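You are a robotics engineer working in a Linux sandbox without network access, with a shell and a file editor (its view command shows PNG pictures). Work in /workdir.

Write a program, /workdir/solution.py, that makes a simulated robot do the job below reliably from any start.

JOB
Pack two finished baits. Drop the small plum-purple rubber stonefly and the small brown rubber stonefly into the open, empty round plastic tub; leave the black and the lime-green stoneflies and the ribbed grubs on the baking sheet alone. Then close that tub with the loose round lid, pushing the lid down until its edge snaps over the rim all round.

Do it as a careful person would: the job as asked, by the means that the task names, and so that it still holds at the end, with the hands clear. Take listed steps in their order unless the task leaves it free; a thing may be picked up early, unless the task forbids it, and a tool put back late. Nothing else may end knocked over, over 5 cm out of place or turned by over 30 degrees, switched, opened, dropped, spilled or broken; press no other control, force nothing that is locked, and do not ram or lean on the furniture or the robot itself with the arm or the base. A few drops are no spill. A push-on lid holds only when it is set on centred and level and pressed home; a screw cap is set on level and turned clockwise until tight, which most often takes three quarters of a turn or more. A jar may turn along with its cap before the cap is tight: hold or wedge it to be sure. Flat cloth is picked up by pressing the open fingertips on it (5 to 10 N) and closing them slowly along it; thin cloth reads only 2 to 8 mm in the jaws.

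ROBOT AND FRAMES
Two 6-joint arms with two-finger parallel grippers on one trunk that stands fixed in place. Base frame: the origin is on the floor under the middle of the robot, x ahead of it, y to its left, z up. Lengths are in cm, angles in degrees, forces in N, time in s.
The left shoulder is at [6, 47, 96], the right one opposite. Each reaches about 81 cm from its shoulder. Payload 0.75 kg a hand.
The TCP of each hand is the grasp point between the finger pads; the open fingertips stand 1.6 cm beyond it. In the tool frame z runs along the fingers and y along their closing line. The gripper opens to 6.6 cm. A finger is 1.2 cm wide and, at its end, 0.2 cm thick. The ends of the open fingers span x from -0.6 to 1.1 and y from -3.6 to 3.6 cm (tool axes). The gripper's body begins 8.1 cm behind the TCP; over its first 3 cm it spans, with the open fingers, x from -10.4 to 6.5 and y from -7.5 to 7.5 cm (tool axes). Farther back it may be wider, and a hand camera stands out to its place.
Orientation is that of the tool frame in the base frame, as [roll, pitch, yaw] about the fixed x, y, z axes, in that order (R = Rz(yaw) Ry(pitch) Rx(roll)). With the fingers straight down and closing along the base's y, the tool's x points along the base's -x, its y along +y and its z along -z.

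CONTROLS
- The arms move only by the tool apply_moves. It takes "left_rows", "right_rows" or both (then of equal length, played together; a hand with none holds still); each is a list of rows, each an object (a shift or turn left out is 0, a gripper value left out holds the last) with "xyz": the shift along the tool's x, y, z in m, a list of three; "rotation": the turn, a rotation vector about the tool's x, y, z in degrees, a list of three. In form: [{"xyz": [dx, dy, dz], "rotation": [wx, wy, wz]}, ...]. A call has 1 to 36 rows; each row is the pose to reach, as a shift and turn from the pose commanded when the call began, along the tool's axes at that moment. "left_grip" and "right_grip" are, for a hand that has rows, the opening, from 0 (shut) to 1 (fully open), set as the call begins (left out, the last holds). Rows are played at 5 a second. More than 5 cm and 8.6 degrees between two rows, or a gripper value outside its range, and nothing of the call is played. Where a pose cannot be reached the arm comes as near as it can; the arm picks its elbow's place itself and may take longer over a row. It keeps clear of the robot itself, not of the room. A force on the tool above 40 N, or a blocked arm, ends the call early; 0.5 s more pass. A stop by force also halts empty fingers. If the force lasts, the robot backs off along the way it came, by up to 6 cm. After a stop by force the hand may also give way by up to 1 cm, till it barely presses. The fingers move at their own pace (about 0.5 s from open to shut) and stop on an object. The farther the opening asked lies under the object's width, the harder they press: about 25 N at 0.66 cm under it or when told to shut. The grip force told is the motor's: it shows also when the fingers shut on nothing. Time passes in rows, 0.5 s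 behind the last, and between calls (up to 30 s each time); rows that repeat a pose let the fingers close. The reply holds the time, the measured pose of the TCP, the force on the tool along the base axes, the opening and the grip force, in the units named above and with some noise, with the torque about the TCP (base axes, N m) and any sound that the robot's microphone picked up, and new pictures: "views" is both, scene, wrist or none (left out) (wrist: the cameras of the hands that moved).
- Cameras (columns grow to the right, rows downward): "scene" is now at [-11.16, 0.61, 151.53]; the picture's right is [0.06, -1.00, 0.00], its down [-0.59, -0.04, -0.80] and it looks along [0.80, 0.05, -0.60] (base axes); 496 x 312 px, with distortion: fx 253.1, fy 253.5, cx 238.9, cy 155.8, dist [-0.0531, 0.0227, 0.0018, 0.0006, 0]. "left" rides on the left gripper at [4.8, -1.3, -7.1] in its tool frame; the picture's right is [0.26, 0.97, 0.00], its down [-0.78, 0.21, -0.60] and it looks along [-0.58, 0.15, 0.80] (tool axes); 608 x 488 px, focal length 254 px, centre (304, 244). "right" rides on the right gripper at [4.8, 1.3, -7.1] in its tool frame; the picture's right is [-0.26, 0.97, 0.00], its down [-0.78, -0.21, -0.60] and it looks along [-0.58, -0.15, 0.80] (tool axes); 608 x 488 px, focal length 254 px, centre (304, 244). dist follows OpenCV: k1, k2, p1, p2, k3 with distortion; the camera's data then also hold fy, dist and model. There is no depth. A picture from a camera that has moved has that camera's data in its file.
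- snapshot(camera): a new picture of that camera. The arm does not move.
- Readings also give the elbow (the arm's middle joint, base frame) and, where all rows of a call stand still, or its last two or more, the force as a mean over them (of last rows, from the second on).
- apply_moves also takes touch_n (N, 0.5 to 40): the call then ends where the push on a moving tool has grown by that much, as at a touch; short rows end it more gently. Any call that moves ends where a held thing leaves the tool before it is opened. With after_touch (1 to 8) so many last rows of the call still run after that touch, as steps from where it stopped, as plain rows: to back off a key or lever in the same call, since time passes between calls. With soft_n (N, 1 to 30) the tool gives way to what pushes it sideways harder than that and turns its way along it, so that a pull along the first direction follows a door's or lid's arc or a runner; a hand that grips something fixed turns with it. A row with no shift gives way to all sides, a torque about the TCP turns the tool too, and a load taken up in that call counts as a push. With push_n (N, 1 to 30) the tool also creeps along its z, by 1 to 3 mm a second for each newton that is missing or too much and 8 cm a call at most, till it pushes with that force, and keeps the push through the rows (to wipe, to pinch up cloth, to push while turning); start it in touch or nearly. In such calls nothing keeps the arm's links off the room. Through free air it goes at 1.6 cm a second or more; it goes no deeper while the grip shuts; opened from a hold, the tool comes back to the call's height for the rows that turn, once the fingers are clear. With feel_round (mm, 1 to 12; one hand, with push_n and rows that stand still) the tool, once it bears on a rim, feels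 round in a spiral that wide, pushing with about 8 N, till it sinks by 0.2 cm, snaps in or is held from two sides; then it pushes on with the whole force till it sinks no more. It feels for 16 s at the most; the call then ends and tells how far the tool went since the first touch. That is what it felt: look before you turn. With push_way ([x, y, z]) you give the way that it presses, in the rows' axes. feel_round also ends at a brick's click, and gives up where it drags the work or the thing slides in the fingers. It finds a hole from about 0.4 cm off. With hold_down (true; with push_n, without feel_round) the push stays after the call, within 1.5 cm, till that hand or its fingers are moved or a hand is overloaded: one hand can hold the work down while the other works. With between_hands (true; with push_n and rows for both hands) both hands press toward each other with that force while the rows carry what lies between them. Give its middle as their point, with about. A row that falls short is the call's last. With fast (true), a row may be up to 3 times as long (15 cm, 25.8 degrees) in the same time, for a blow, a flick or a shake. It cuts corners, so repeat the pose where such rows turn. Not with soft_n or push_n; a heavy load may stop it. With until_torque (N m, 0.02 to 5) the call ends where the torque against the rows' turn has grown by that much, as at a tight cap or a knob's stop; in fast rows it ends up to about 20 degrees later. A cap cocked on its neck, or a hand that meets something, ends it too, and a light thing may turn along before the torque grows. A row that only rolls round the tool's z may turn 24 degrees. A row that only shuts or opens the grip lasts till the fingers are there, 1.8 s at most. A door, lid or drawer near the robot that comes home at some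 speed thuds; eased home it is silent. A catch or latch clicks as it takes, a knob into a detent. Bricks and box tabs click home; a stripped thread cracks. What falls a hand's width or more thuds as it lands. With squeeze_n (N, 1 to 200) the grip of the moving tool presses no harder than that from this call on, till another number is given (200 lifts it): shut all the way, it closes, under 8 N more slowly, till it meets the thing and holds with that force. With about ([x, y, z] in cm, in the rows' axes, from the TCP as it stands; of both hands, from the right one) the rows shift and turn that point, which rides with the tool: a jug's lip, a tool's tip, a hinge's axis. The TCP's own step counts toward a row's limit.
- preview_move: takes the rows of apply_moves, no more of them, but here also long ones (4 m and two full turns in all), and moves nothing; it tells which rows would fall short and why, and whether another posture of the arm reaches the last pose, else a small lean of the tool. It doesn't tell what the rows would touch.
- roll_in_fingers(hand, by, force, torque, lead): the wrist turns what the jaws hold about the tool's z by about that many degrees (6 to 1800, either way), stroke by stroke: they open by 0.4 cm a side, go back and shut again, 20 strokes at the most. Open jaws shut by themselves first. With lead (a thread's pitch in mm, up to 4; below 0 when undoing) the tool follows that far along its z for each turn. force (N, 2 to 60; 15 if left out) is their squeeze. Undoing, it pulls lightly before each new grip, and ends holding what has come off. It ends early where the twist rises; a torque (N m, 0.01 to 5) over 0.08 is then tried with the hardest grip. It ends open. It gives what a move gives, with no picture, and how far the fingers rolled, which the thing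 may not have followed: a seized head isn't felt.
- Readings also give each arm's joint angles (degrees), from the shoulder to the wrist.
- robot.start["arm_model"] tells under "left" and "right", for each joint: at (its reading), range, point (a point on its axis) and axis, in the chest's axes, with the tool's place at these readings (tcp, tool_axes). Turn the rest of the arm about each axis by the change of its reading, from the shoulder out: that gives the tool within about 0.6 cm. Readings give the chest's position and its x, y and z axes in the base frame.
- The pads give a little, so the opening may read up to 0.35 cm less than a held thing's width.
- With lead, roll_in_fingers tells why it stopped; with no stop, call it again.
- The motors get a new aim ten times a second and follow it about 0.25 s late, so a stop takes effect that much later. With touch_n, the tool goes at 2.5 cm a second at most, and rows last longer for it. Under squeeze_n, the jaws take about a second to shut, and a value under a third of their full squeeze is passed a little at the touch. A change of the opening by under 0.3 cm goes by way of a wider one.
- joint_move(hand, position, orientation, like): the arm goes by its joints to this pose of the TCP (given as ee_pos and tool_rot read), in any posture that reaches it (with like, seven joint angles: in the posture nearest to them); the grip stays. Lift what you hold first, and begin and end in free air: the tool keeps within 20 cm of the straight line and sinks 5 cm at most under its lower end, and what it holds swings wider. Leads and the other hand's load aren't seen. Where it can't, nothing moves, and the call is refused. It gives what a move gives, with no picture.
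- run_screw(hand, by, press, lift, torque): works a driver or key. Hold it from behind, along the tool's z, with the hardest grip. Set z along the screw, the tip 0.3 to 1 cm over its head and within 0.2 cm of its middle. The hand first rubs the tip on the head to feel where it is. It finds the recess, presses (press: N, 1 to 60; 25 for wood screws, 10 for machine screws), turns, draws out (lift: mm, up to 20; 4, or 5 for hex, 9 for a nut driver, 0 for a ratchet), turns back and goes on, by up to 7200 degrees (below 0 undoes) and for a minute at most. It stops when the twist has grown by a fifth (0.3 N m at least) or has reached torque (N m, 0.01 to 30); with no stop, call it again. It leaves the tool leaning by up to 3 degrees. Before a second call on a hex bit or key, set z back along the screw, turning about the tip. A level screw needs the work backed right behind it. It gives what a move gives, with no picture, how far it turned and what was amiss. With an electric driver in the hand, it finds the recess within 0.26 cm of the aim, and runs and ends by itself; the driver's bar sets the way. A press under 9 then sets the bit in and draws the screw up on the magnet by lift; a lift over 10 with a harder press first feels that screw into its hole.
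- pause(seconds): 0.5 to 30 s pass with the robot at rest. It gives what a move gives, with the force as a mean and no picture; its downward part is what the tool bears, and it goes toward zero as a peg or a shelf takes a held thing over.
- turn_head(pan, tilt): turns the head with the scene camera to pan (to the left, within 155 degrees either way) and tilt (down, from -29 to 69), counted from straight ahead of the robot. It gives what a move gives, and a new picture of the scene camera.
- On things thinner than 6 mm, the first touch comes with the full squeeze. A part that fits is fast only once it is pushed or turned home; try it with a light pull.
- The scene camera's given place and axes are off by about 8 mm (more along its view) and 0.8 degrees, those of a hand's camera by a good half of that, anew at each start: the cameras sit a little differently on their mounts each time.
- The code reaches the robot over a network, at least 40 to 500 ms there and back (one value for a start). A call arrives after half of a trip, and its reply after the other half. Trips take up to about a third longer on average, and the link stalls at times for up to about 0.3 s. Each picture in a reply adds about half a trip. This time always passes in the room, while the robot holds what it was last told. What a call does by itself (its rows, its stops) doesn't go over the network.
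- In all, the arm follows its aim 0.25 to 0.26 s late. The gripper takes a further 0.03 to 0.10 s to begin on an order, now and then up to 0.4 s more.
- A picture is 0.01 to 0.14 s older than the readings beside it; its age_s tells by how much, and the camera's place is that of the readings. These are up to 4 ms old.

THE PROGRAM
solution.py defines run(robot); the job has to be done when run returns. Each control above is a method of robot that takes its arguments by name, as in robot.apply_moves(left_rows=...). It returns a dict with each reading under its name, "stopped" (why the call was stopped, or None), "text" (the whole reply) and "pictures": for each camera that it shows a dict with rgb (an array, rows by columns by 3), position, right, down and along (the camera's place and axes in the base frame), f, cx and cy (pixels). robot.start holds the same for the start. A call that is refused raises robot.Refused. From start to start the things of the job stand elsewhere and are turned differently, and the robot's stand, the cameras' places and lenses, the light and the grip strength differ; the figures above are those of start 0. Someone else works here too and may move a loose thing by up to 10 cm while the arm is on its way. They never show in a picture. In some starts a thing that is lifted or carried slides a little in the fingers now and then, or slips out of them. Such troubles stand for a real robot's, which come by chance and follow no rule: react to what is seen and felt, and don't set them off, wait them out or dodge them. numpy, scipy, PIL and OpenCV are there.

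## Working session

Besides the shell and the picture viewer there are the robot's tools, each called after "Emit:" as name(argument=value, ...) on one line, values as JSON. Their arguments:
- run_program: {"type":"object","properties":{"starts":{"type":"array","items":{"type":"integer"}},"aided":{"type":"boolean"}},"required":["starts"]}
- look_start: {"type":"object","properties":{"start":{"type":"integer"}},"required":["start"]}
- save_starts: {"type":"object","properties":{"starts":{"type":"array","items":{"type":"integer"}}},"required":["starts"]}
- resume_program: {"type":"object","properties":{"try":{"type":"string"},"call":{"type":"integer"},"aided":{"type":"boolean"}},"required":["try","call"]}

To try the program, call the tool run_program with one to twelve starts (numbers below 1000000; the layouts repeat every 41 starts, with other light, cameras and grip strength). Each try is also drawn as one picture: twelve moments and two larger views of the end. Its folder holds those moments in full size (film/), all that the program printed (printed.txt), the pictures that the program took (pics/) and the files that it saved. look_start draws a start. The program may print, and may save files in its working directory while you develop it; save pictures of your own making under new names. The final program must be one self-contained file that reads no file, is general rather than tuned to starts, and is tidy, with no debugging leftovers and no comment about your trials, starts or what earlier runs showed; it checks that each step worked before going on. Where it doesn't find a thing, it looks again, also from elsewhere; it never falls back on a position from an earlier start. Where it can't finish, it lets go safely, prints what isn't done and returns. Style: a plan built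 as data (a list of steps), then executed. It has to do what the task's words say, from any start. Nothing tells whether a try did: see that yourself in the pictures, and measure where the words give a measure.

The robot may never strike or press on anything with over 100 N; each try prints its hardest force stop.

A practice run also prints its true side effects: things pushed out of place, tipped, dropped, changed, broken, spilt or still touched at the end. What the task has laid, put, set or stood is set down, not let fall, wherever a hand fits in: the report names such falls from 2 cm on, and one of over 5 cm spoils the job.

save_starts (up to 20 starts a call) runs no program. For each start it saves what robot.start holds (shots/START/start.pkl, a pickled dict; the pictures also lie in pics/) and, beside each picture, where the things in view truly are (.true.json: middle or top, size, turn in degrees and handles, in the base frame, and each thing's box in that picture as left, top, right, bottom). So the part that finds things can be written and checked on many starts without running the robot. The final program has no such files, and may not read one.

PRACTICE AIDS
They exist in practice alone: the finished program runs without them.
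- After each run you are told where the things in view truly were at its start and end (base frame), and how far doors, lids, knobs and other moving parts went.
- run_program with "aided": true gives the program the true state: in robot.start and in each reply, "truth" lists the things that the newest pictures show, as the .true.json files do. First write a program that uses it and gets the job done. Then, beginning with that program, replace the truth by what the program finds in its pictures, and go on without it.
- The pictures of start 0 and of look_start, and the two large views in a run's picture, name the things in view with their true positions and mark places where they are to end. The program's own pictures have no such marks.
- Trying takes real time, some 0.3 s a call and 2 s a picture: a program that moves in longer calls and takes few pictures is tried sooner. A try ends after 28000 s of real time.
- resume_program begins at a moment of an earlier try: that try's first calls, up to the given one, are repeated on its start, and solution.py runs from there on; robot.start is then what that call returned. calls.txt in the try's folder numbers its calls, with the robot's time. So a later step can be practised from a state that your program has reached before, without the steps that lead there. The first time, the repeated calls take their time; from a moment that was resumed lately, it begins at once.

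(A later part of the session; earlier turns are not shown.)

```bash
cd /workdir; ls; wc -l src/*; cat build.sh; cat src/a_head.py src/b_vision.py
```

```text
build.sh
dev
pics
runs
shots
solution.py
src
src_v1
src_v2
src_v3
src_v4
start0
  135 src/a_head.py
  316 src/b_vision.py
  258 src/c_arm.py
  476 src/d_job.py
   43 src/e_plan.py
   83 src/z_debug.py
 1311 total
#!/bin/bash
# usage: build.sh [debug]
cd /workdir; python3 - "$@" <<'P'
import sys
parts=['a_head','b_vision','c_arm','d_job','e_plan']+(['z_debug'] if 'debug' in sys.argv else [])
s='\n\n\n'.join(open(f'src/{p}.py').read().strip('\n') for p in parts)+'\n'
for a in sys.argv[1:]:
    if a.startswith('only='): s=s.replace("PLAN = [_step(s) for s in PLAN]","PLAN = [_step(s) for k, s in enumerate(PLAN) if k in (%s,)]"%a[5:])
open('solution.py','w').write(s); compile(s,'solution.py','exec')
P
"""Pack the plum and the brown stonefly into the open tub and snap its lid on.

The lid is wider than the jaws, so it is slid over the bench's front edge, pinched
there, hooked over the tub's far rim, let down and pressed until it snaps.
Lengths are in cm, angles in degrees, and places in the robot's base frame.
"""
from collections import Counter, namedtuple
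from itertools import product

import cv2
import numpy as np
from scipy.ndimage import gaussian_filter, gaussian_filter1d, map_coordinates
from scipy.spatial.transform import Rotation

UP = np.array([0.0, 0.0, 1.0])
BENCH = 94.0  # height datum of the bench top; each hand is levelled against it by sight

# Round things, as convex parts, each given by the (radius, height) of its circles.
LID = (((5.7, 0.0), (5.7, 0.2)), ((5.6, 0.2), (5.49, 1.2)))
TUB = (((4.24, 0.36), (4.99, 4.86)), ((5.1, 4.86), (5.1, 5.9)))
LID_RADIUS, LID_HEIGHT, SKIRT_RADIUS, SEAT_HEIGHT = 5.7, 1.2, 5.4, 5.1
TUB_RADIUS, TUB_HEIGHT, TUB_FLOOR_RADIUS = 5.1, 5.9, 4.0

# The hand, in its tool frame.
JAW = 6.6
TIP = np.array([0.4, 0.0, 1.6])  # middle between the fingers' ends
TIP_X = (0.94, -0.09)  # corners of a finger's end
FLARE = (0.195, 0.5, -0.18)  # growth per cm behind the end: camera side, outward, far side

# The arms: six joints each, with the elbow above and a ball wrist.
SHOULDER = {"left": np.array([6.0, 47.0, 96.0]), "right": np.array([6.0, -47.0, 96.0])}
JOINT_SIGNS = {"left": np.array([-1, 1, 1, -1, 1, -1]), "right": np.ones(6)}
JOINT_LOW = np.array([-170, -100, 17, -170, -100, -170])
JOINT_HIGH = np.array([170, 67, 160, 170, 123, 170])
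UPPER_ARM, FOREARM, ELBOW_OFFSET = 30.59, 30.0, 11.23
HAND = np.array([0.0, 0.0, 20.0])  # from the wrist to the TCP
# Degrees by which a joint trails its command, rising and falling: unloaded, and per cm of lever.
TRAIL = np.array([[-0.11, -0.53, -0.05, -0.18, -0.27, -0.13], [0.14, 0.05, 0.82, 0.14, 0.23, 0.2]])
TRAIL_BY_LEVER = np.array([[0, 0.017, 0, 0.08, 0.065, 0], [0, 0.052, 0, 0.08, 0.065, 0]])
EASY_REACH = 57.0  # of the wrist, with the elbow well bent
PARK = np.array([24.0, 0.0, 20.0])  # from the shoulder
TRAVEL_HEIGHT = BENCH + 18

WORK_MIDDLE, WORK_RADIUS = np.array([45.0, 0.0, BENCH]), 45.0  # what the arms reach
SEARCH = ((9, 0), (5, 14), (-6, 14), (5, 28), (-6, 28), (-9, 0), (5, -14), (-6, -14), (16, 14))
LOOK_DISTANCE = 11.0
FLY_OPENING, RELEASE_OPENING, FLY_SQUEEZE = 3.0, 1.6, 15
SLIDE_OPENING, PRESS_OPENING = 2.6, 0.4
BRINK = 2.8  # how far the lid's middle stays on the bench when its rim hangs over
BITE = 0.62  # of the fingertips on the lid: so shallow that they pass outside the tub's rim
PINCH_PITCH, HOOK_PITCH = 5, 14
OVERSHOOT, HOOK_DEPTH = 0.9, 0.55  # of the lid's far skirt, beyond and below the tub's rim
HOOKING = ((OVERSHOOT, 2.0, 2.5), (OVERSHOOT, 0, 0.7), (0.3, 0, 0.3), (-0.3, 0, 0.3))  # gap, height, step
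PRESS_FORCES = (13, 15, 17)
ATTEMPTS = 5  # at each step


class Trouble(Exception):
    """A step did not work; the plan says where to take the job up again."""


# ---------------------------------------------------------------- geometry

def unit(v):
    return np.asarray(v, float) / np.linalg.norm(v)


def flat(v):
    return np.array([v[0], v[1], 0.0])


def flat_distance(a, b):
    return np.linalg.norm((a - b)[..., :2], axis=-1)


def at_height(p, z):
    return np.array([p[0], p[1], z])


def heading(yaw):
    return np.array([np.cos(np.radians(yaw)), np.sin(np.radians(yaw)), 0.0])


def bearing(v):
    return np.degrees(np.arctan2(v[1], v[0]))


def wrap(angle, period=360.0):
    return (angle + period / 2) % period - period / 2


def turn(vector):
    return Rotation.from_rotvec(vector, degrees=True).as_matrix()


def turn_vector(matrix):
    return Rotation.from_matrix(matrix).as_rotvec(degrees=True)


def tilt_to(axis):
    """The least rotation that takes the upright to `axis`."""
    about = np.cross(UP, axis)
    sine = np.linalg.norm(about)
    return turn(about * np.degrees(np.arctan2(sine, axis[2])) / max(sine, 1e-9))


def about_y(angle):
    c, s = np.cos(np.radians(angle)), np.sin(np.radians(angle))
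    return np.array([[c, 0, s], [0, 1, 0], [-s, 0, c]])


def about_z(angle):
    c, s = np.cos(np.radians(angle)), np.sin(np.radians(angle))
    return np.array([[c, -s, 0], [s, c, 0], [0, 0, 1]])


def pointing(yaw, lean, roll=0.0):
    """Tool axes with the fingers leaning from straight down toward `yaw`."""
    return about_z(yaw) @ about_y(180 - lean) @ about_z(roll)


def circles(shape, count):
    a = np.linspace(0, 2 * np.pi, count, endpoint=False)
    return np.concatenate([np.c_[r * np.cos(a), r * np.sin(a), np.full(count, z)]
                           for r, z in shape])


def grid(*axes):
    return np.stack(np.meshgrid(*axes, indexing="ij"), -1).reshape(-1, len(axes))


def span(half, step):
    return np.arange(-half, half + step / 2, step)


# ---------------------------------------------------------------- pictures

Round = namedtuple("Round", "foot axis support")  # support: share of the outline seen
Fly = namedtuple("Fly", "kind place yaw score")
Edge = namedtuple("Edge", "point inward")


def sample(image, uv):
    return map_coordinates(image, [uv[..., 1], uv[..., 0]], order=1, mode="nearest")


def ramp(x, low, high):
    return np.clip((x - low) / (high - low), 0, 1)


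def disc(diameter):
    size = int(diameter) // 2 * 2 + 1
    return cv2.getStructuringElement(cv2.MORPH_ELLIPSE, (size, size))


class View:
    """A picture with its camera; `hidden` marks the pixels that the hand covers."""

    def __init__(self, picture, position=None, axes=None):
        self.lens = picture
        self.position = np.array(picture["position"] if position is None else position, float)
        self.axes = camera_axes(picture) if axes is None else axes
        self.rgb = picture["rgb"].astype(np.float32)
        self.smooth = cv2.GaussianBlur(self.rgb, (0, 0), 0.8)
        red, blue = self.smooth[..., 0], self.smooth[..., 2]
        self.warmth = (red - blue) / (red + blue + 20)
        self.value = self.smooth.max(2)
        self.blue = blue
        wood = (self.warmth > 0.13) & (self.value > 120)
        self.wood_warmth = np.median(self.warmth[wood]) if wood.any() else 0.3
        self.wood_value = np.percentile(self.value[wood], 70) if wood.any() else 220.0
        self.wood = ramp(self.warmth / self.wood_warmth, 0.35, 0.65) * ramp(
            self.value / self.wood_value, 0.25, 0.4)
        self.hidden = np.zeros(self.value.shape, np.uint8)

    def project(self, points):
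        """Pixels of the points; those behind the camera land far outside the picture."""
        local = (np.asarray(points, float) - self.position) @ self.axes
        depth = np.maximum(local[..., 2], 0.05)
        x, y = local[..., 0] / depth, local[..., 1] / depth
        if self.lens.get("dist") is not None:
            k1, k2, p1, p2, k3 = self.lens["dist"]
            r2 = np.minimum(x * x + y * y, 3.0)
            gain = 1 + r2 * (k1 + r2 * (k2 + r2 * k3))
            x, y = (x * gain + 2 * p1 * x * y + p2 * (r2 + 2 * x * x),
                    y * gain + p1 * (r2 + 2 * y * y) + 2 * p2 * x * y)
        return np.stack([self.lens["cx"] + self.lens["f"] * x,
                         self.lens["cy"] + self.lens.get("fy", self.lens["f"]) * y], -1)

    def sees(self, uv):
        rows, columns = self.value.shape
        inside = ((uv > 2) & (uv < [columns - 3, rows - 3])).all(-1)
        return inside & (sample(self.hidden.astype(np.float32), uv) < 0.01)

    def hide(self, points):
        """Marks the convex hull of the points as covered."""
        uv = np.clip(self.project(points), -5000, 5000).astype(np.int32)
        mask = cv2.fillConvexPoly(np.zeros_like(self.hidden), cv2.convexHull(uv), 1)
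        self.hidden |= cv2.dilate(mask, disc(7))

    def level_by(self, thing):
        """Turns the camera about the foot of `thing` so that this stands upright."""
        rotation = tilt_to(thing.axis).T
        self.position = thing.foot + rotation @ (self.position - thing.foot)
        self.axes = rotation @ self.axes


def camera_axes(picture):
    return np.column_stack([picture["right"], picture["down"], picture["along"]])


def finger_corners(side, opening, back):
    """A finger's outline: from `back` cm behind its end, round the end, and back."""
    near = np.array([TIP_X[0], side * opening / 2, TIP[2]])
    far = np.array([TIP_X[1], side * opening / 2, TIP[2]])
    return np.array([near + back * np.array([FLARE[0], side * FLARE[1], -1]), near,
                     far, far + back * np.array([FLARE[2], 0, -1])])


def mount_offset(view, opening):
    """How far a hand camera truly sits from its given place, judged by the fingers' edges.

    `view` is in the tool frame. Returns the offset and the contrast that it explains.
    """
    points, ahead = [], []
    for side in (-1, 1):
        corners = finger_corners(side, opening, 1.5)[::side]
        for (a, b), t in product(zip(corners, corners[1:]), np.linspace(0.1, 0.9, 8)):
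            points.append(a + (b - a) * t)
            ahead.append(a + (b - a) * (t + 0.01))
    shade = np.log(view.rgb.max(2) + 15)
    best = np.zeros(3)
    for half, step, gap in ((1.6, 0.2, 4.0), (0.3, 0.06, 1.5), (0.08, 0.02, 1.0)):
        offsets = best + grid(*[span(half, step)] * 3)
        uv = view.project(np.array(points) - offsets[:, None])
        along = view.project(np.array(ahead) - offsets[:, None]) - uv
        out = along[..., ::-1] * [-gap, gap] / np.linalg.norm(along, axis=-1, keepdims=True)
        blurred = gaussian_filter(shade, gap / 2)
        contrast = np.tanh((sample(blurred, uv + out) - sample(blurred, uv - out)) / 0.9).mean(1)
        best = offsets[contrast.argmax()]
    return best, contrast.max()


def spot_round(view, shape, feet):
    """The foot among `feet` at which `shape` best stands out from bare wood, and its score."""
    directions = circles(((1, 0),), 20)[:, :2]
    uv = view.project(feet[:, None] + circles(shape[0][:1] + shape[-1][-1:], 24))
    outline = np.take_along_axis(uv, (uv @ directions.T).argmax(1)[..., None], 1)
    middle = outline.mean(1, keepdims=True)

    def ring(scale):
        pixels = middle + scale * (outline - middle)
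        return pixels, view.sees(pixels)

    def mean(image, scale):
        pixels, seen = ring(scale)
        return (sample(image, pixels) * seen).sum(1) / (seen.sum(1) + 1.5)

    plastic = (1 - view.wood) * ramp(view.value / view.wood_value, 0.18, 0.3)
    if shape is TUB:
        colour = plastic * ramp(view.blue / view.wood_value, 0.95, 0.75) * ramp(
            view.warmth / view.wood_warmth, 0.25, -0.05)
    else:
        colour = plastic * ramp(view.blue / view.wood_value, 0.5, 0.8)
    score = (mean(colour, 0.87) * (mean(plastic, 0.6) + mean(plastic, 0.3)) / 2
             * (mean(view.wood, 1.17) + mean(view.wood, 1.35)) / 2)
    return feet[score.argmax()], score.max()


def hull_samples(view, body):
    """Points of `body` evenly spaced round its outline in the picture, with the normals there."""
    uv = np.clip(view.project(body), -3000, 3000).astype(np.float32)
    order = cv2.convexHull(uv, returnPoints=False)[:, 0]
    order = np.r_[order, order[0]]
    sides = np.diff(uv[order], axis=0)
    lengths = np.linalg.norm(sides, axis=1)
    way = np.r_[0, np.cumsum(lengths)]
    steps = (np.arange(160) + 0.5) / 160 * way[-1]
    k = np.searchsorted(way, steps) - 1
    share = ((steps - way[k]) / lengths[k])[:, None]
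    return (body[order[k]] * (1 - share) + body[order[k + 1]] * share,
            sides[k, ::-1] * [1, -1] / lengths[k, None])


def contours(view, shape, foot, axis):
    """Points on the outline of `shape` and on its parts' near upper edges, with their normals."""
    def sampled(rings):
        return hull_samples(view, foot + circles(rings, 90) @ tilt_to(axis).T)

    hulls = [sampled(part) for part in shape]
    points, normals = (np.vstack(column) for column in zip(*hulls))
    beyond = view.project(points) + 0.3 * normals
    outer = np.all([(beyond @ n.T - (view.project(p) * n).sum(1)).max(1) > 0 for p, n in hulls], 0)
    edges = [(points[outer], normals[outer])]
    for part in shape:
        points, normals = (column[::2] for column in sampled(part[-1:]))
        near = ((points - foot - part[-1][1] * axis) * (view.position - points)).sum(1) > 0
        edges.append((points[near], normals[near]))
    return (np.vstack(column) for column in zip(*edges))


def edge_profiles(view, uv, normals, steps):
    """At `steps` pixels along each normal: the change of colour, and how like an outline it is."""
    lines = uv[:, None] + steps[:, None] * normals[:, None]
    inner, outer = lines - normals[:, None], lines + normals[:, None]
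    change = np.linalg.norm([sample(plane, outer) - sample(plane, inner)
                             for plane in view.smooth.transpose(2, 0, 1)], axis=0)
    inner, outer = 3 * inner - 2 * lines, 3 * outer - 2 * lines
    return change, (np.tanh(change / 35) * view.sees(inner) * view.sees(outer)
                    * (1 - 0.8 * sample(view.wood, inner)) * (0.7 + 0.3 * sample(view.wood, outer)))


def doubt(sideways, height, tilt):
    """The five ways in which a standing thing may be off: rows of a shift and a turn."""
    return np.eye(5, 6) * [sideways, sideways, height, tilt, tilt, 0]


def fit_round(view, shape, guess, doubts, pivot=None):
    """Fits the pose of `shape` to its outline: first by a narrowing search, then finely.

    The rows of `doubts` tell how far the `guess` may be off; their turns are about `pivot`.
    """
    pivot, random = guess.foot if pivot is None else pivot, np.random.default_rng(0)
    offset, spread, support = np.zeros(5), np.eye(5), 0.0  # in units of the doubts

    def moved(offset):
        shift, rotation = offset @ doubts[:, :3], turn(offset @ doubts[:, 3:])
        return pivot + shift + rotation @ (guess.foot - pivot), rotation @ guess.axis

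    for searching in [True] * 7 + [False] * 4:
        points, normals = contours(view, shape, *moved(offset))
        uv = view.project(points)
        motions = [row[:3] + np.radians(np.cross(row[3:], points - pivot)) for row in doubts]
        slopes = np.column_stack([((view.project(points + 0.01 * motion) - uv) * normals).sum(1)
                                  for motion in motions]) * 100
        rows = np.arange(len(uv))
        if searching:
            trials = random.multivariate_normal(np.zeros(5), spread, 2000)
            shifts = np.clip(trials @ slopes.T, -40, 40)
            reach = np.ceil(abs(shifts).max())
            likeness = edge_profiles(view, uv, normals, span(reach, 0.5))[1]
            likeness = gaussian_filter1d(likeness, 0.5 + 0.5 * shifts.std(), axis=1)
            score = likeness[rows, np.round(2 * (shifts + reach)).astype(int)].mean(1)
            best = trials[np.argsort(score - 0.003 * ((offset + trials) ** 2).sum(1))[-60:]]
            offset, spread = offset + best.mean(0), 1.5 * np.cov(best.T)
        else:
            steps = span(2.5, 0.1)
            change, likeness = edge_profiles(view, uv, normals, steps)
            crest = (change > np.roll(change, 1, 1)) & (change >= np.roll(change, -1, 1))
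            likeness = likeness * crest * (abs(steps) < 2.45)
            peak = (likeness / (1 + (steps / 2) ** 2)).argmax(1)
            gaps, found = steps[peak], likeness[rows, peak]
            weighted = slopes.T * found / (1 + (gaps / 0.7) ** 2) / 2
            offset = offset + np.linalg.solve(weighted @ slopes + np.eye(5), weighted @ gaps - offset)
            support = np.mean((found > 0.25) & (abs(gaps) < 1.0))
    return Round(*moved(offset), support)


def find_round(view, shape, near, radius, height_doubt, tilt_doubt):
    """The lid or the tub within `radius` of the foot point `near`, or None."""
    offsets = grid(span(radius, 1.0), span(radius, 1.0), [0.0])
    foot, score = spot_round(view, shape, near + offsets[np.hypot(*offsets.T[:2]) <= radius])
    if score < 0.15:
        return None
    found = fit_round(view, shape, Round(foot, UP, 1.0), doubt(0.8, height_doubt, tilt_doubt))
    return found if found.support > 0.3 else None


def fit_held_lid(view, guess, hand):
    """The lid in the fingers of the `hand`, where it may have drooped or swung aside."""
    sideways, across, along = hand.axes.T
    doubts = np.zeros((5, 6))
    doubts[:3, :3], doubts[3:, 3:] = (0.4 * sideways, 0.08 * across, 0.1 * along), (6 * sideways, along)
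    return fit_round(view, LID, guess, doubts, guess.foot - LID_RADIUS * unit(guess.foot - hand.tip))


def find_front_edge(view, near, yaws, farthest):
    """The nearest line on the robot's side of `near` at which the lit bench top ends."""
    shade = np.log(cv2.GaussianBlur(view.rgb[..., 0], (0, 0), 0.6) + 10)
    distances, sideways = np.arange(-1, farthest, 0.1), span(24, 1.0)
    best = None
    for yaw in yaws:
        inward, along = heading(yaw), heading(yaw + 90)
        uv = view.project(near - distances[:, None, None] * inward + sideways[:, None] * along)
        light, wood, seen = sample(shade, uv), sample(view.wood, uv), view.sees(uv)
        seen = seen[:-8] & seen[8:]
        lit = wood * (light > np.log(0.7 * view.wood_value))
        drop = np.clip(light[:-8] - light[8:], -0.3, 0.3) * lit[:-8] * seen
        strength = drop.sum(1) / (seen.sum(1) + 10)
        weight = np.convolve(strength, np.ones(7) / 7, "same") * (1 - distances[4:-4] / 80)
        k = weight.argmax()
        if strength[k] > 0.035 and (best is None or weight[k] > best[0]):
            best = weight[k], Edge(near - distances[k + 4] * inward, inward)


def top_view(view, middle, half, scale):
    """The level square round `middle` as if seen from above: places, log colours, wood, seen."""
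    axis = span(half, 1 / scale)
    places = (middle + grid(axis, axis, [0.0])).reshape(len(axis), -1, 3)
    uv = np.clip(view.project(places), -10, 2000).astype(np.float32)
    colours, wood = (cv2.remap(image.astype(np.float32), uv, None, cv2.INTER_LINEAR)
                     for image in (view.rgb, view.wood))
    return places, np.log(cv2.GaussianBlur(colours, (0, 0), scale / 10) + 5), wood, view.sees(uv)


def match_oval(image, yaw, scale):
    """How like a fly's oval along `yaw` the image is at each place, and how strongly so."""
    axis = np.arange(-int(2.4 * scale), int(2.4 * scale) + 1) / scale
    along, across = (grid(axis, axis) @ about_z(yaw)[:2, :2]).T.reshape(2, len(axis), -1)
    window = ramp(np.hypot(along / 2.4, across / 1.5), 1.0, 0.8)
    window /= window.sum()
    oval = ramp(np.hypot(along / 1.5, across / 0.55), 1.3, 0.6)
    oval -= (window * oval).sum()
    oval_spread, joint = (window * oval ** 2).sum(), cv2.filter2D(image, -1, window * oval)
    spread = cv2.filter2D(image ** 2, -1, window) - cv2.filter2D(image, -1, window) ** 2
    return joint / np.sqrt((abs(spread) + 1e-3) * oval_spread), joint / oval_spread


def find_flies(view, middle, half, least=0.6):
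    """The stoneflies within `half` of `middle`: dark, grainy ovals with wood all round."""
    scale, yaws = min(10, 150 / half), np.arange(0, 180, 10)
    places, top, wood, seen = top_view(view, middle + 0.4 * UP, half + 2, scale)
    dark = np.log(0.9 * view.wood_value) - top[..., :2].mean(2)
    detail = dark - cv2.GaussianBlur(dark, (0, 0), scale / 5)
    likeness, depth = np.stack([match_oval(dark * seen, yaw, scale) for yaw in yaws], 1)
    scores = likeness * ramp(depth, 0.05, 0.35)
    best, flies = scores.max(0) * (seen & (flat_distance(places, middle) < half)), []
    for row, column in np.argwhere((best > least) & (best == cv2.dilate(best, disc(3 * scale)))):
        place = at_height(places[row, column], middle[2])
        away = flat_distance(places, place)
        core, ring = seen & (away < 0.5), seen & (abs(away - 1.7) < 0.3)
        score = best[row, column] * ramp(detail[seen & (away < 1)].std(), 0.005, 0.045)
        if score > least and seen[away < 2].mean() > 0.7 and wood[ring].mean() > 0.8:
            red, green, blue = np.median(top[ring], axis=0) - top[core].mean(0)
            kind = "plum" if green - (red + blue) / 2 > 0.22 * green else "brown"
            flies.append(Fly(kind, place, yaws[scores[:, row, column].argmax()], score))
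    return flies


def find_flies_in_tub(view, foot):
    """The stoneflies' offsets from the tub's `foot` by kind, by how they differ from its floor."""
    places, top, _, seen = top_view(view, foot + 0.7 * UP, TUB_FLOOR_RADIUS, 10)
    floor = seen & (flat_distance(places, foot) < TUB_FLOOR_RADIUS - 0.2)
    if not floor.any():
        return {}
    red, green, blue = (top[floor] - np.median(top[floor], axis=0)).T
    patches = {"plum": (red - green > 0.3) & (blue > green - 0.05),
               "brown": (green - blue > 0.13) & (green < -0.1)}
    return {kind: places[floor][patch].mean(0) - foot for kind, patch in patches.items()
            if patch.sum() > 30}
```

```bash
cd /workdir; cat src/c_arm.py
```

```text
# ---------------------------------------------------------------- arms

Pose = namedtuple("Pose", "tip axes")


def forward(side, q):
    """The pose of the fingertips at the joint angles `q`."""
    swivel = about_z(q[0])
    forearm = swivel @ about_y(q[1] + q[2])
    wrist = (SHOULDER[side] + UPPER_ARM * (swivel @ about_y(q[1] + ELBOW_OFFSET))[:, 2]
             + FOREARM * forearm[:, 2])
    axes = forearm @ about_z(q[3]) @ about_y(q[4]) @ about_z(q[5])
    return Pose(wrist + axes @ (HAND + TIP), axes)


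def inverse(side, pose, bend):
    """Joint angles for `pose`, with the wrist bent to the side `bend` (1 or -1)."""
    wrist = pose.tip - pose.axes @ (HAND + TIP) - SHOULDER[side]
    cosine = (wrist @ wrist - UPPER_ARM ** 2 - FOREARM ** 2) / (2 * UPPER_ARM * FOREARM)
    elbow = np.arccos(np.clip(cosine, -1, 1))
    upper = np.degrees(np.arctan2(np.hypot(wrist[0], wrist[1]), wrist[2]) - np.arctan2(
        FOREARM * np.sin(elbow), UPPER_ARM + FOREARM * np.cos(elbow)))
    swivel, elbow = bearing(wrist), np.degrees(elbow)
    rest = (about_z(swivel) @ about_y(upper + elbow)).T @ pose.axes
    return np.array([swivel, upper - ELBOW_OFFSET, elbow + ELBOW_OFFSET,
                     bearing(bend * rest[:, 2]),
                     bend * np.degrees(np.arccos(np.clip(rest[2, 2], -1, 1))),
                     bearing(bend * rest[2] * [-1, 1, 0])])


def trails(side, q):
    """How far each joint trails its command at `q`, when it rises and when it falls."""
    heights = np.array([backed(forward(side, q + change), 16).tip[2]
                        for change in np.eye(7, 6, -1)])
    return TRAIL + TRAIL_BY_LEVER * np.degrees(heights[0] - heights[1:])


def joint_room(side, poses, bend):
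    """Degrees that the poses leave to the nearest joint limit or to a straight wrist."""
    q = np.array([inverse(side, pose, bend) for pose in poses])
    if len(q) > 1 and abs(np.diff(q, axis=0)).max() > 150:
        return -1.0
    return min((q - JOINT_LOW).min(), (JOINT_HIGH - q).min(), abs(q[:, 4]).min() - 5)


def between(a, b, step=3.0, angle=6.0):
    """Poses on the straight way from `a` to `b`, at most `step` and `angle` apart."""
    rotation = turn_vector(b.axes @ a.axes.T)
    count = int(max(np.linalg.norm(b.tip - a.tip) / step, np.linalg.norm(rotation) / angle)) + 1
    return [Pose(a.tip + (b.tip - a.tip) * t, turn(rotation * t) @ a.axes)
            for t in np.arange(1, count + 1) / count]


def shifted(pose, shift):
    return Pose(pose.tip + shift, pose.axes)


def backed(pose, distance):
    return shifted(pose, -distance * pose.axes[:, 2])


def touching(place, axes):
    """The pose in which the lowest part of the fingers' ends is at `place`."""
    return Pose(place + 0.75 * axes[2, 0] * axes[:, 0], axes)


def raised(side, pose):
    """The pose at travel height, drawn in toward the shoulder as far as reach needs."""
    pose = Pose(at_height(pose.tip, max(pose.tip[2], TRAVEL_HEIGHT)), pose.axes)
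    wrist = pose.tip - pose.axes @ (HAND + TIP) - SHOULDER[side]
    excess = np.linalg.norm(flat(wrist)) - np.sqrt(EASY_REACH ** 2 - wrist[2] ** 2)
    return shifted(pose, -max(excess, 0) * unit(flat(wrist)))


def finger_points(side, opening, backs):
    """Corners of a finger's sections at `backs` cm behind its end, in the tool frame."""
    return np.array([[x + flare * back, side * (opening / 2 + out * (0.2 + FLARE[1] * back)),
                      TIP[2] - back]
                     for back in backs for x, flare in zip(TIP_X, FLARE[::2]) for out in (0, 1)])


def hand_points(opening):
    """Points on the fingers and on the parts behind them, measured from the tip."""
    fingers = [finger_points(side, opening, np.arange(0, 9.1, 0.75)) for side in (-1, 1)]
    body = grid(np.linspace(-10.4, 6.5, 9), np.linspace(-7.5, 7.5, 8), [-8.1])
    camera = grid([3.2, 6.5], span(3.4, 1.7), [0.0])
    camera[:, 2] = -7.1 + 0.75 * (camera[:, 0] - 4.8)
    return np.vstack(fingers) - TIP, np.vstack([body, camera]) - TIP


def placed(points, pose):
    return pose.tip + points @ pose.axes.T


def tub_room(points, foot, inside=False):
    """The least gap between the points and the tub's wall, seen from outside or inside."""
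    radius, height = flat_distance(points, foot), points[:, 2] - foot[2]
    gap = radius - np.interp(height, (0, TUB_HEIGHT), (TUB_FLOOR_RADIUS, TUB_RADIUS))
    gap = -gap if inside else gap
    over = np.hypot(gap if inside else np.maximum(gap, 0), height - TUB_HEIGHT)
    return np.where(height > TUB_HEIGHT, over, gap).min()


class Link:
    """The robot with its newest readings and all that its microphone has heard."""

    def __init__(self, robot):
        self.robot, self.reply, self.heard = robot, robot.start, ""

    def call(self, control, **arguments):
        try:
            reply = getattr(self.robot, control)(**arguments)
        except self.robot.Refused as refusal:
            raise Trouble(f"{control} was refused: {refusal}") from refusal
        self.reply = {**self.reply, **reply}
        self.heard += "".join(line for line in reply["text"].splitlines() if "heard" in line)
        return self.reply


class Arm:
    """One arm. Its soft joints trail their commands, so it aims ahead by that much."""

    def __init__(self, link, side):
        self.link, self.side, self.bend = link, side, 1
        self.command = None  # the commanded pose, while it is known
        self.mount, self.mount_contrast = np.zeros(3), 0.0
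        self.parked = False

    def reading(self, name):
        return self.link.reply[f"{self.side}_{name}"]

    @property
    def pose(self):
        axes = Rotation.from_euler("xyz", self.reading("tool_rot"), degrees=True).as_matrix()
        return Pose(self.reading("ee_pos") + axes @ TIP, axes)

    @property
    def opening(self):
        return self.reading("opening")

    def joints(self, pose):
        return inverse(self.side, pose, self.bend)

    def swing(self, pose, bend):
        """Goes to `pose` by the joints, which also makes the commanded pose known."""
        like = inverse(self.side, pose, bend) * JOINT_SIGNS[self.side]
        self.command = None
        reply = self.link.call(
            "joint_move", hand=self.side, position=(pose.tip - pose.axes @ TIP).tolist(),
            orientation=Rotation.from_matrix(pose.axes).as_euler("xyz", degrees=True).tolist(),
            like=np.insert(like, 2, 0.0).tolist())
        self.bend = 1 if self.reading("joint angles")[5] > 0 else -1
        if reply["stopped"]:
            raise Trouble(f"the {self.side} arm was stopped: {reply['stopped']}")
        self.command = pose

    def play(self, commands, **options):
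        """Plays the commanded poses as rows."""
        commands = [pose for a, b in zip([self.command] + commands, commands)
                    for pose in between(a, b, 4.0, 8.0)]
        for first in range(0, len(commands), 36):
            start, part = self.command, commands[first:first + 36]
            origin = start.tip - start.axes @ TIP
            rows = [{"xyz": ((pose.tip - pose.axes @ TIP - origin) @ start.axes / 100).tolist(),
                     "rotation": turn_vector(start.axes.T @ pose.axes).tolist()} for pose in part]
            reply = self.link.call("apply_moves", **{f"{self.side}_rows": rows}, **options)
            self.command = self.pose if reply["stopped"] else part[-1]
            if reply["stopped"]:
                raise Trouble(f"the {self.side} arm was stopped: {reply['stopped']}")

    def commands_along(self, poses):
        """The commands that lead through `poses`; the first takes up the joints' slack."""
        last = self.joints(self.pose)
        trail, commands = last - self.joints(self.command), []
        beyond = np.clip(trail - trails(self.side, last), [[-0.7], [0]], [[0], [0.7]])
        for pose in poses:
            q = self.joints(pose)
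            change = np.where(abs(q - last) > 0.08, q - last, 0)
            trail = np.select([change > 0, change < 0], list(trails(self.side, q) + beyond), trail)
            if not commands:
                commands.append(forward(self.side, last - trail))
            commands.append(forward(self.side, q - trail))
            last = last + change
        return commands

    def go(self, goal, step=2.5):
        """Goes straight to `goal`, by `step` cm a row."""
        poses = between(self.pose, goal, step)
        if joint_room(self.side, poses, self.bend) < 0:
            raise Trouble(f"the {self.side} arm can't reach there")
        commands = self.commands_along(poses)
        self.play(commands + commands[-1:] * 2)

    def settle(self, goal, tolerance=0.2, step=2.5):
        """Goes to `goal` and corrects till the readings agree."""
        for _ in range(4):
            self.go(goal, step)
            if np.linalg.norm(self.pose.tip - goal.tip) < tolerance:
                break

    def rise(self):
        """Goes up to travel height, or as near to it as the arm can."""
        self.play(between(self.command, raised(self.side, self.command), 2.5))

    def travel(self, goal, bend=1):
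        """Goes to a pose that lies clear above the things on the bench."""
        self.parked = False
        if self.command is None:
            self.swing(self.pose, self.bend)
        if bend != self.bend or joint_room(self.side, between(self.pose, goal), bend) < 5:
            self.rise()
            self.swing(raised(self.side, goal), bend)
        self.go(goal)

    def park(self):
        if not self.parked:
            self.travel(Pose(SHOULDER[self.side] + PARK, pointing(0, 0)))
            self.parked = True

    def grip(self, opening, squeeze=200):
        self.play([self.command] * 2, squeeze_n=squeeze, **{f"{self.side}_grip": opening / JAW})

    def press(self, force, seconds, goal=None):
        """Presses down with `force`, standing still or sliding to `goal`."""
        commands = self.commands_along(between(self.pose, goal, 0.6)) if goal else [self.command]
        self.play(commands + commands[-1:] * int(5 * seconds), push_n=force,
                  push_way=(-UP @ self.command.axes).tolist())

    def lift_off(self, height):
        """Rises from a press, after which the commanded height is not known."""
        goal = self.pose.tip[2] + height
        for _ in range(6):
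            missing = goal - self.pose.tip[2]
            if missing < 0.4:
                break
            self.play(between(self.command, shifted(self.command, missing * UP), 1.0))
        self.swing(self.pose, self.bend)

    def withdraw(self, distance):
        """Backs off along the fingers, after which the commanded pose is known again."""
        self.command = self.command or self.pose
        self.play(between(self.command, backed(self.command, distance), 1.0))
        self.swing(self.pose, self.bend)

    def look(self):
        """A picture of the hand's camera, with its mount corrected and the fingers masked."""
        picture = self.link.call("snapshot", camera=self.side)["pictures"][self.side]
        tip, axes = self.pose
        origin = tip - axes @ TIP
        if self.opening > JAW - 0.2 and self.mount_contrast < 0.7:
            mount, contrast = mount_offset(View(picture, (picture["position"] - origin) @ axes,
                                                axes.T @ camera_axes(picture)), self.opening)
            if contrast > self.mount_contrast:
                self.mount, self.mount_contrast = mount, contrast
        view = View(picture, picture["position"] + axes @ self.mount)
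        for side in (-1, 1):
            view.hide(origin + finger_points(side, self.opening, (0.0, 7.0)) @ axes.T)
        return view
```

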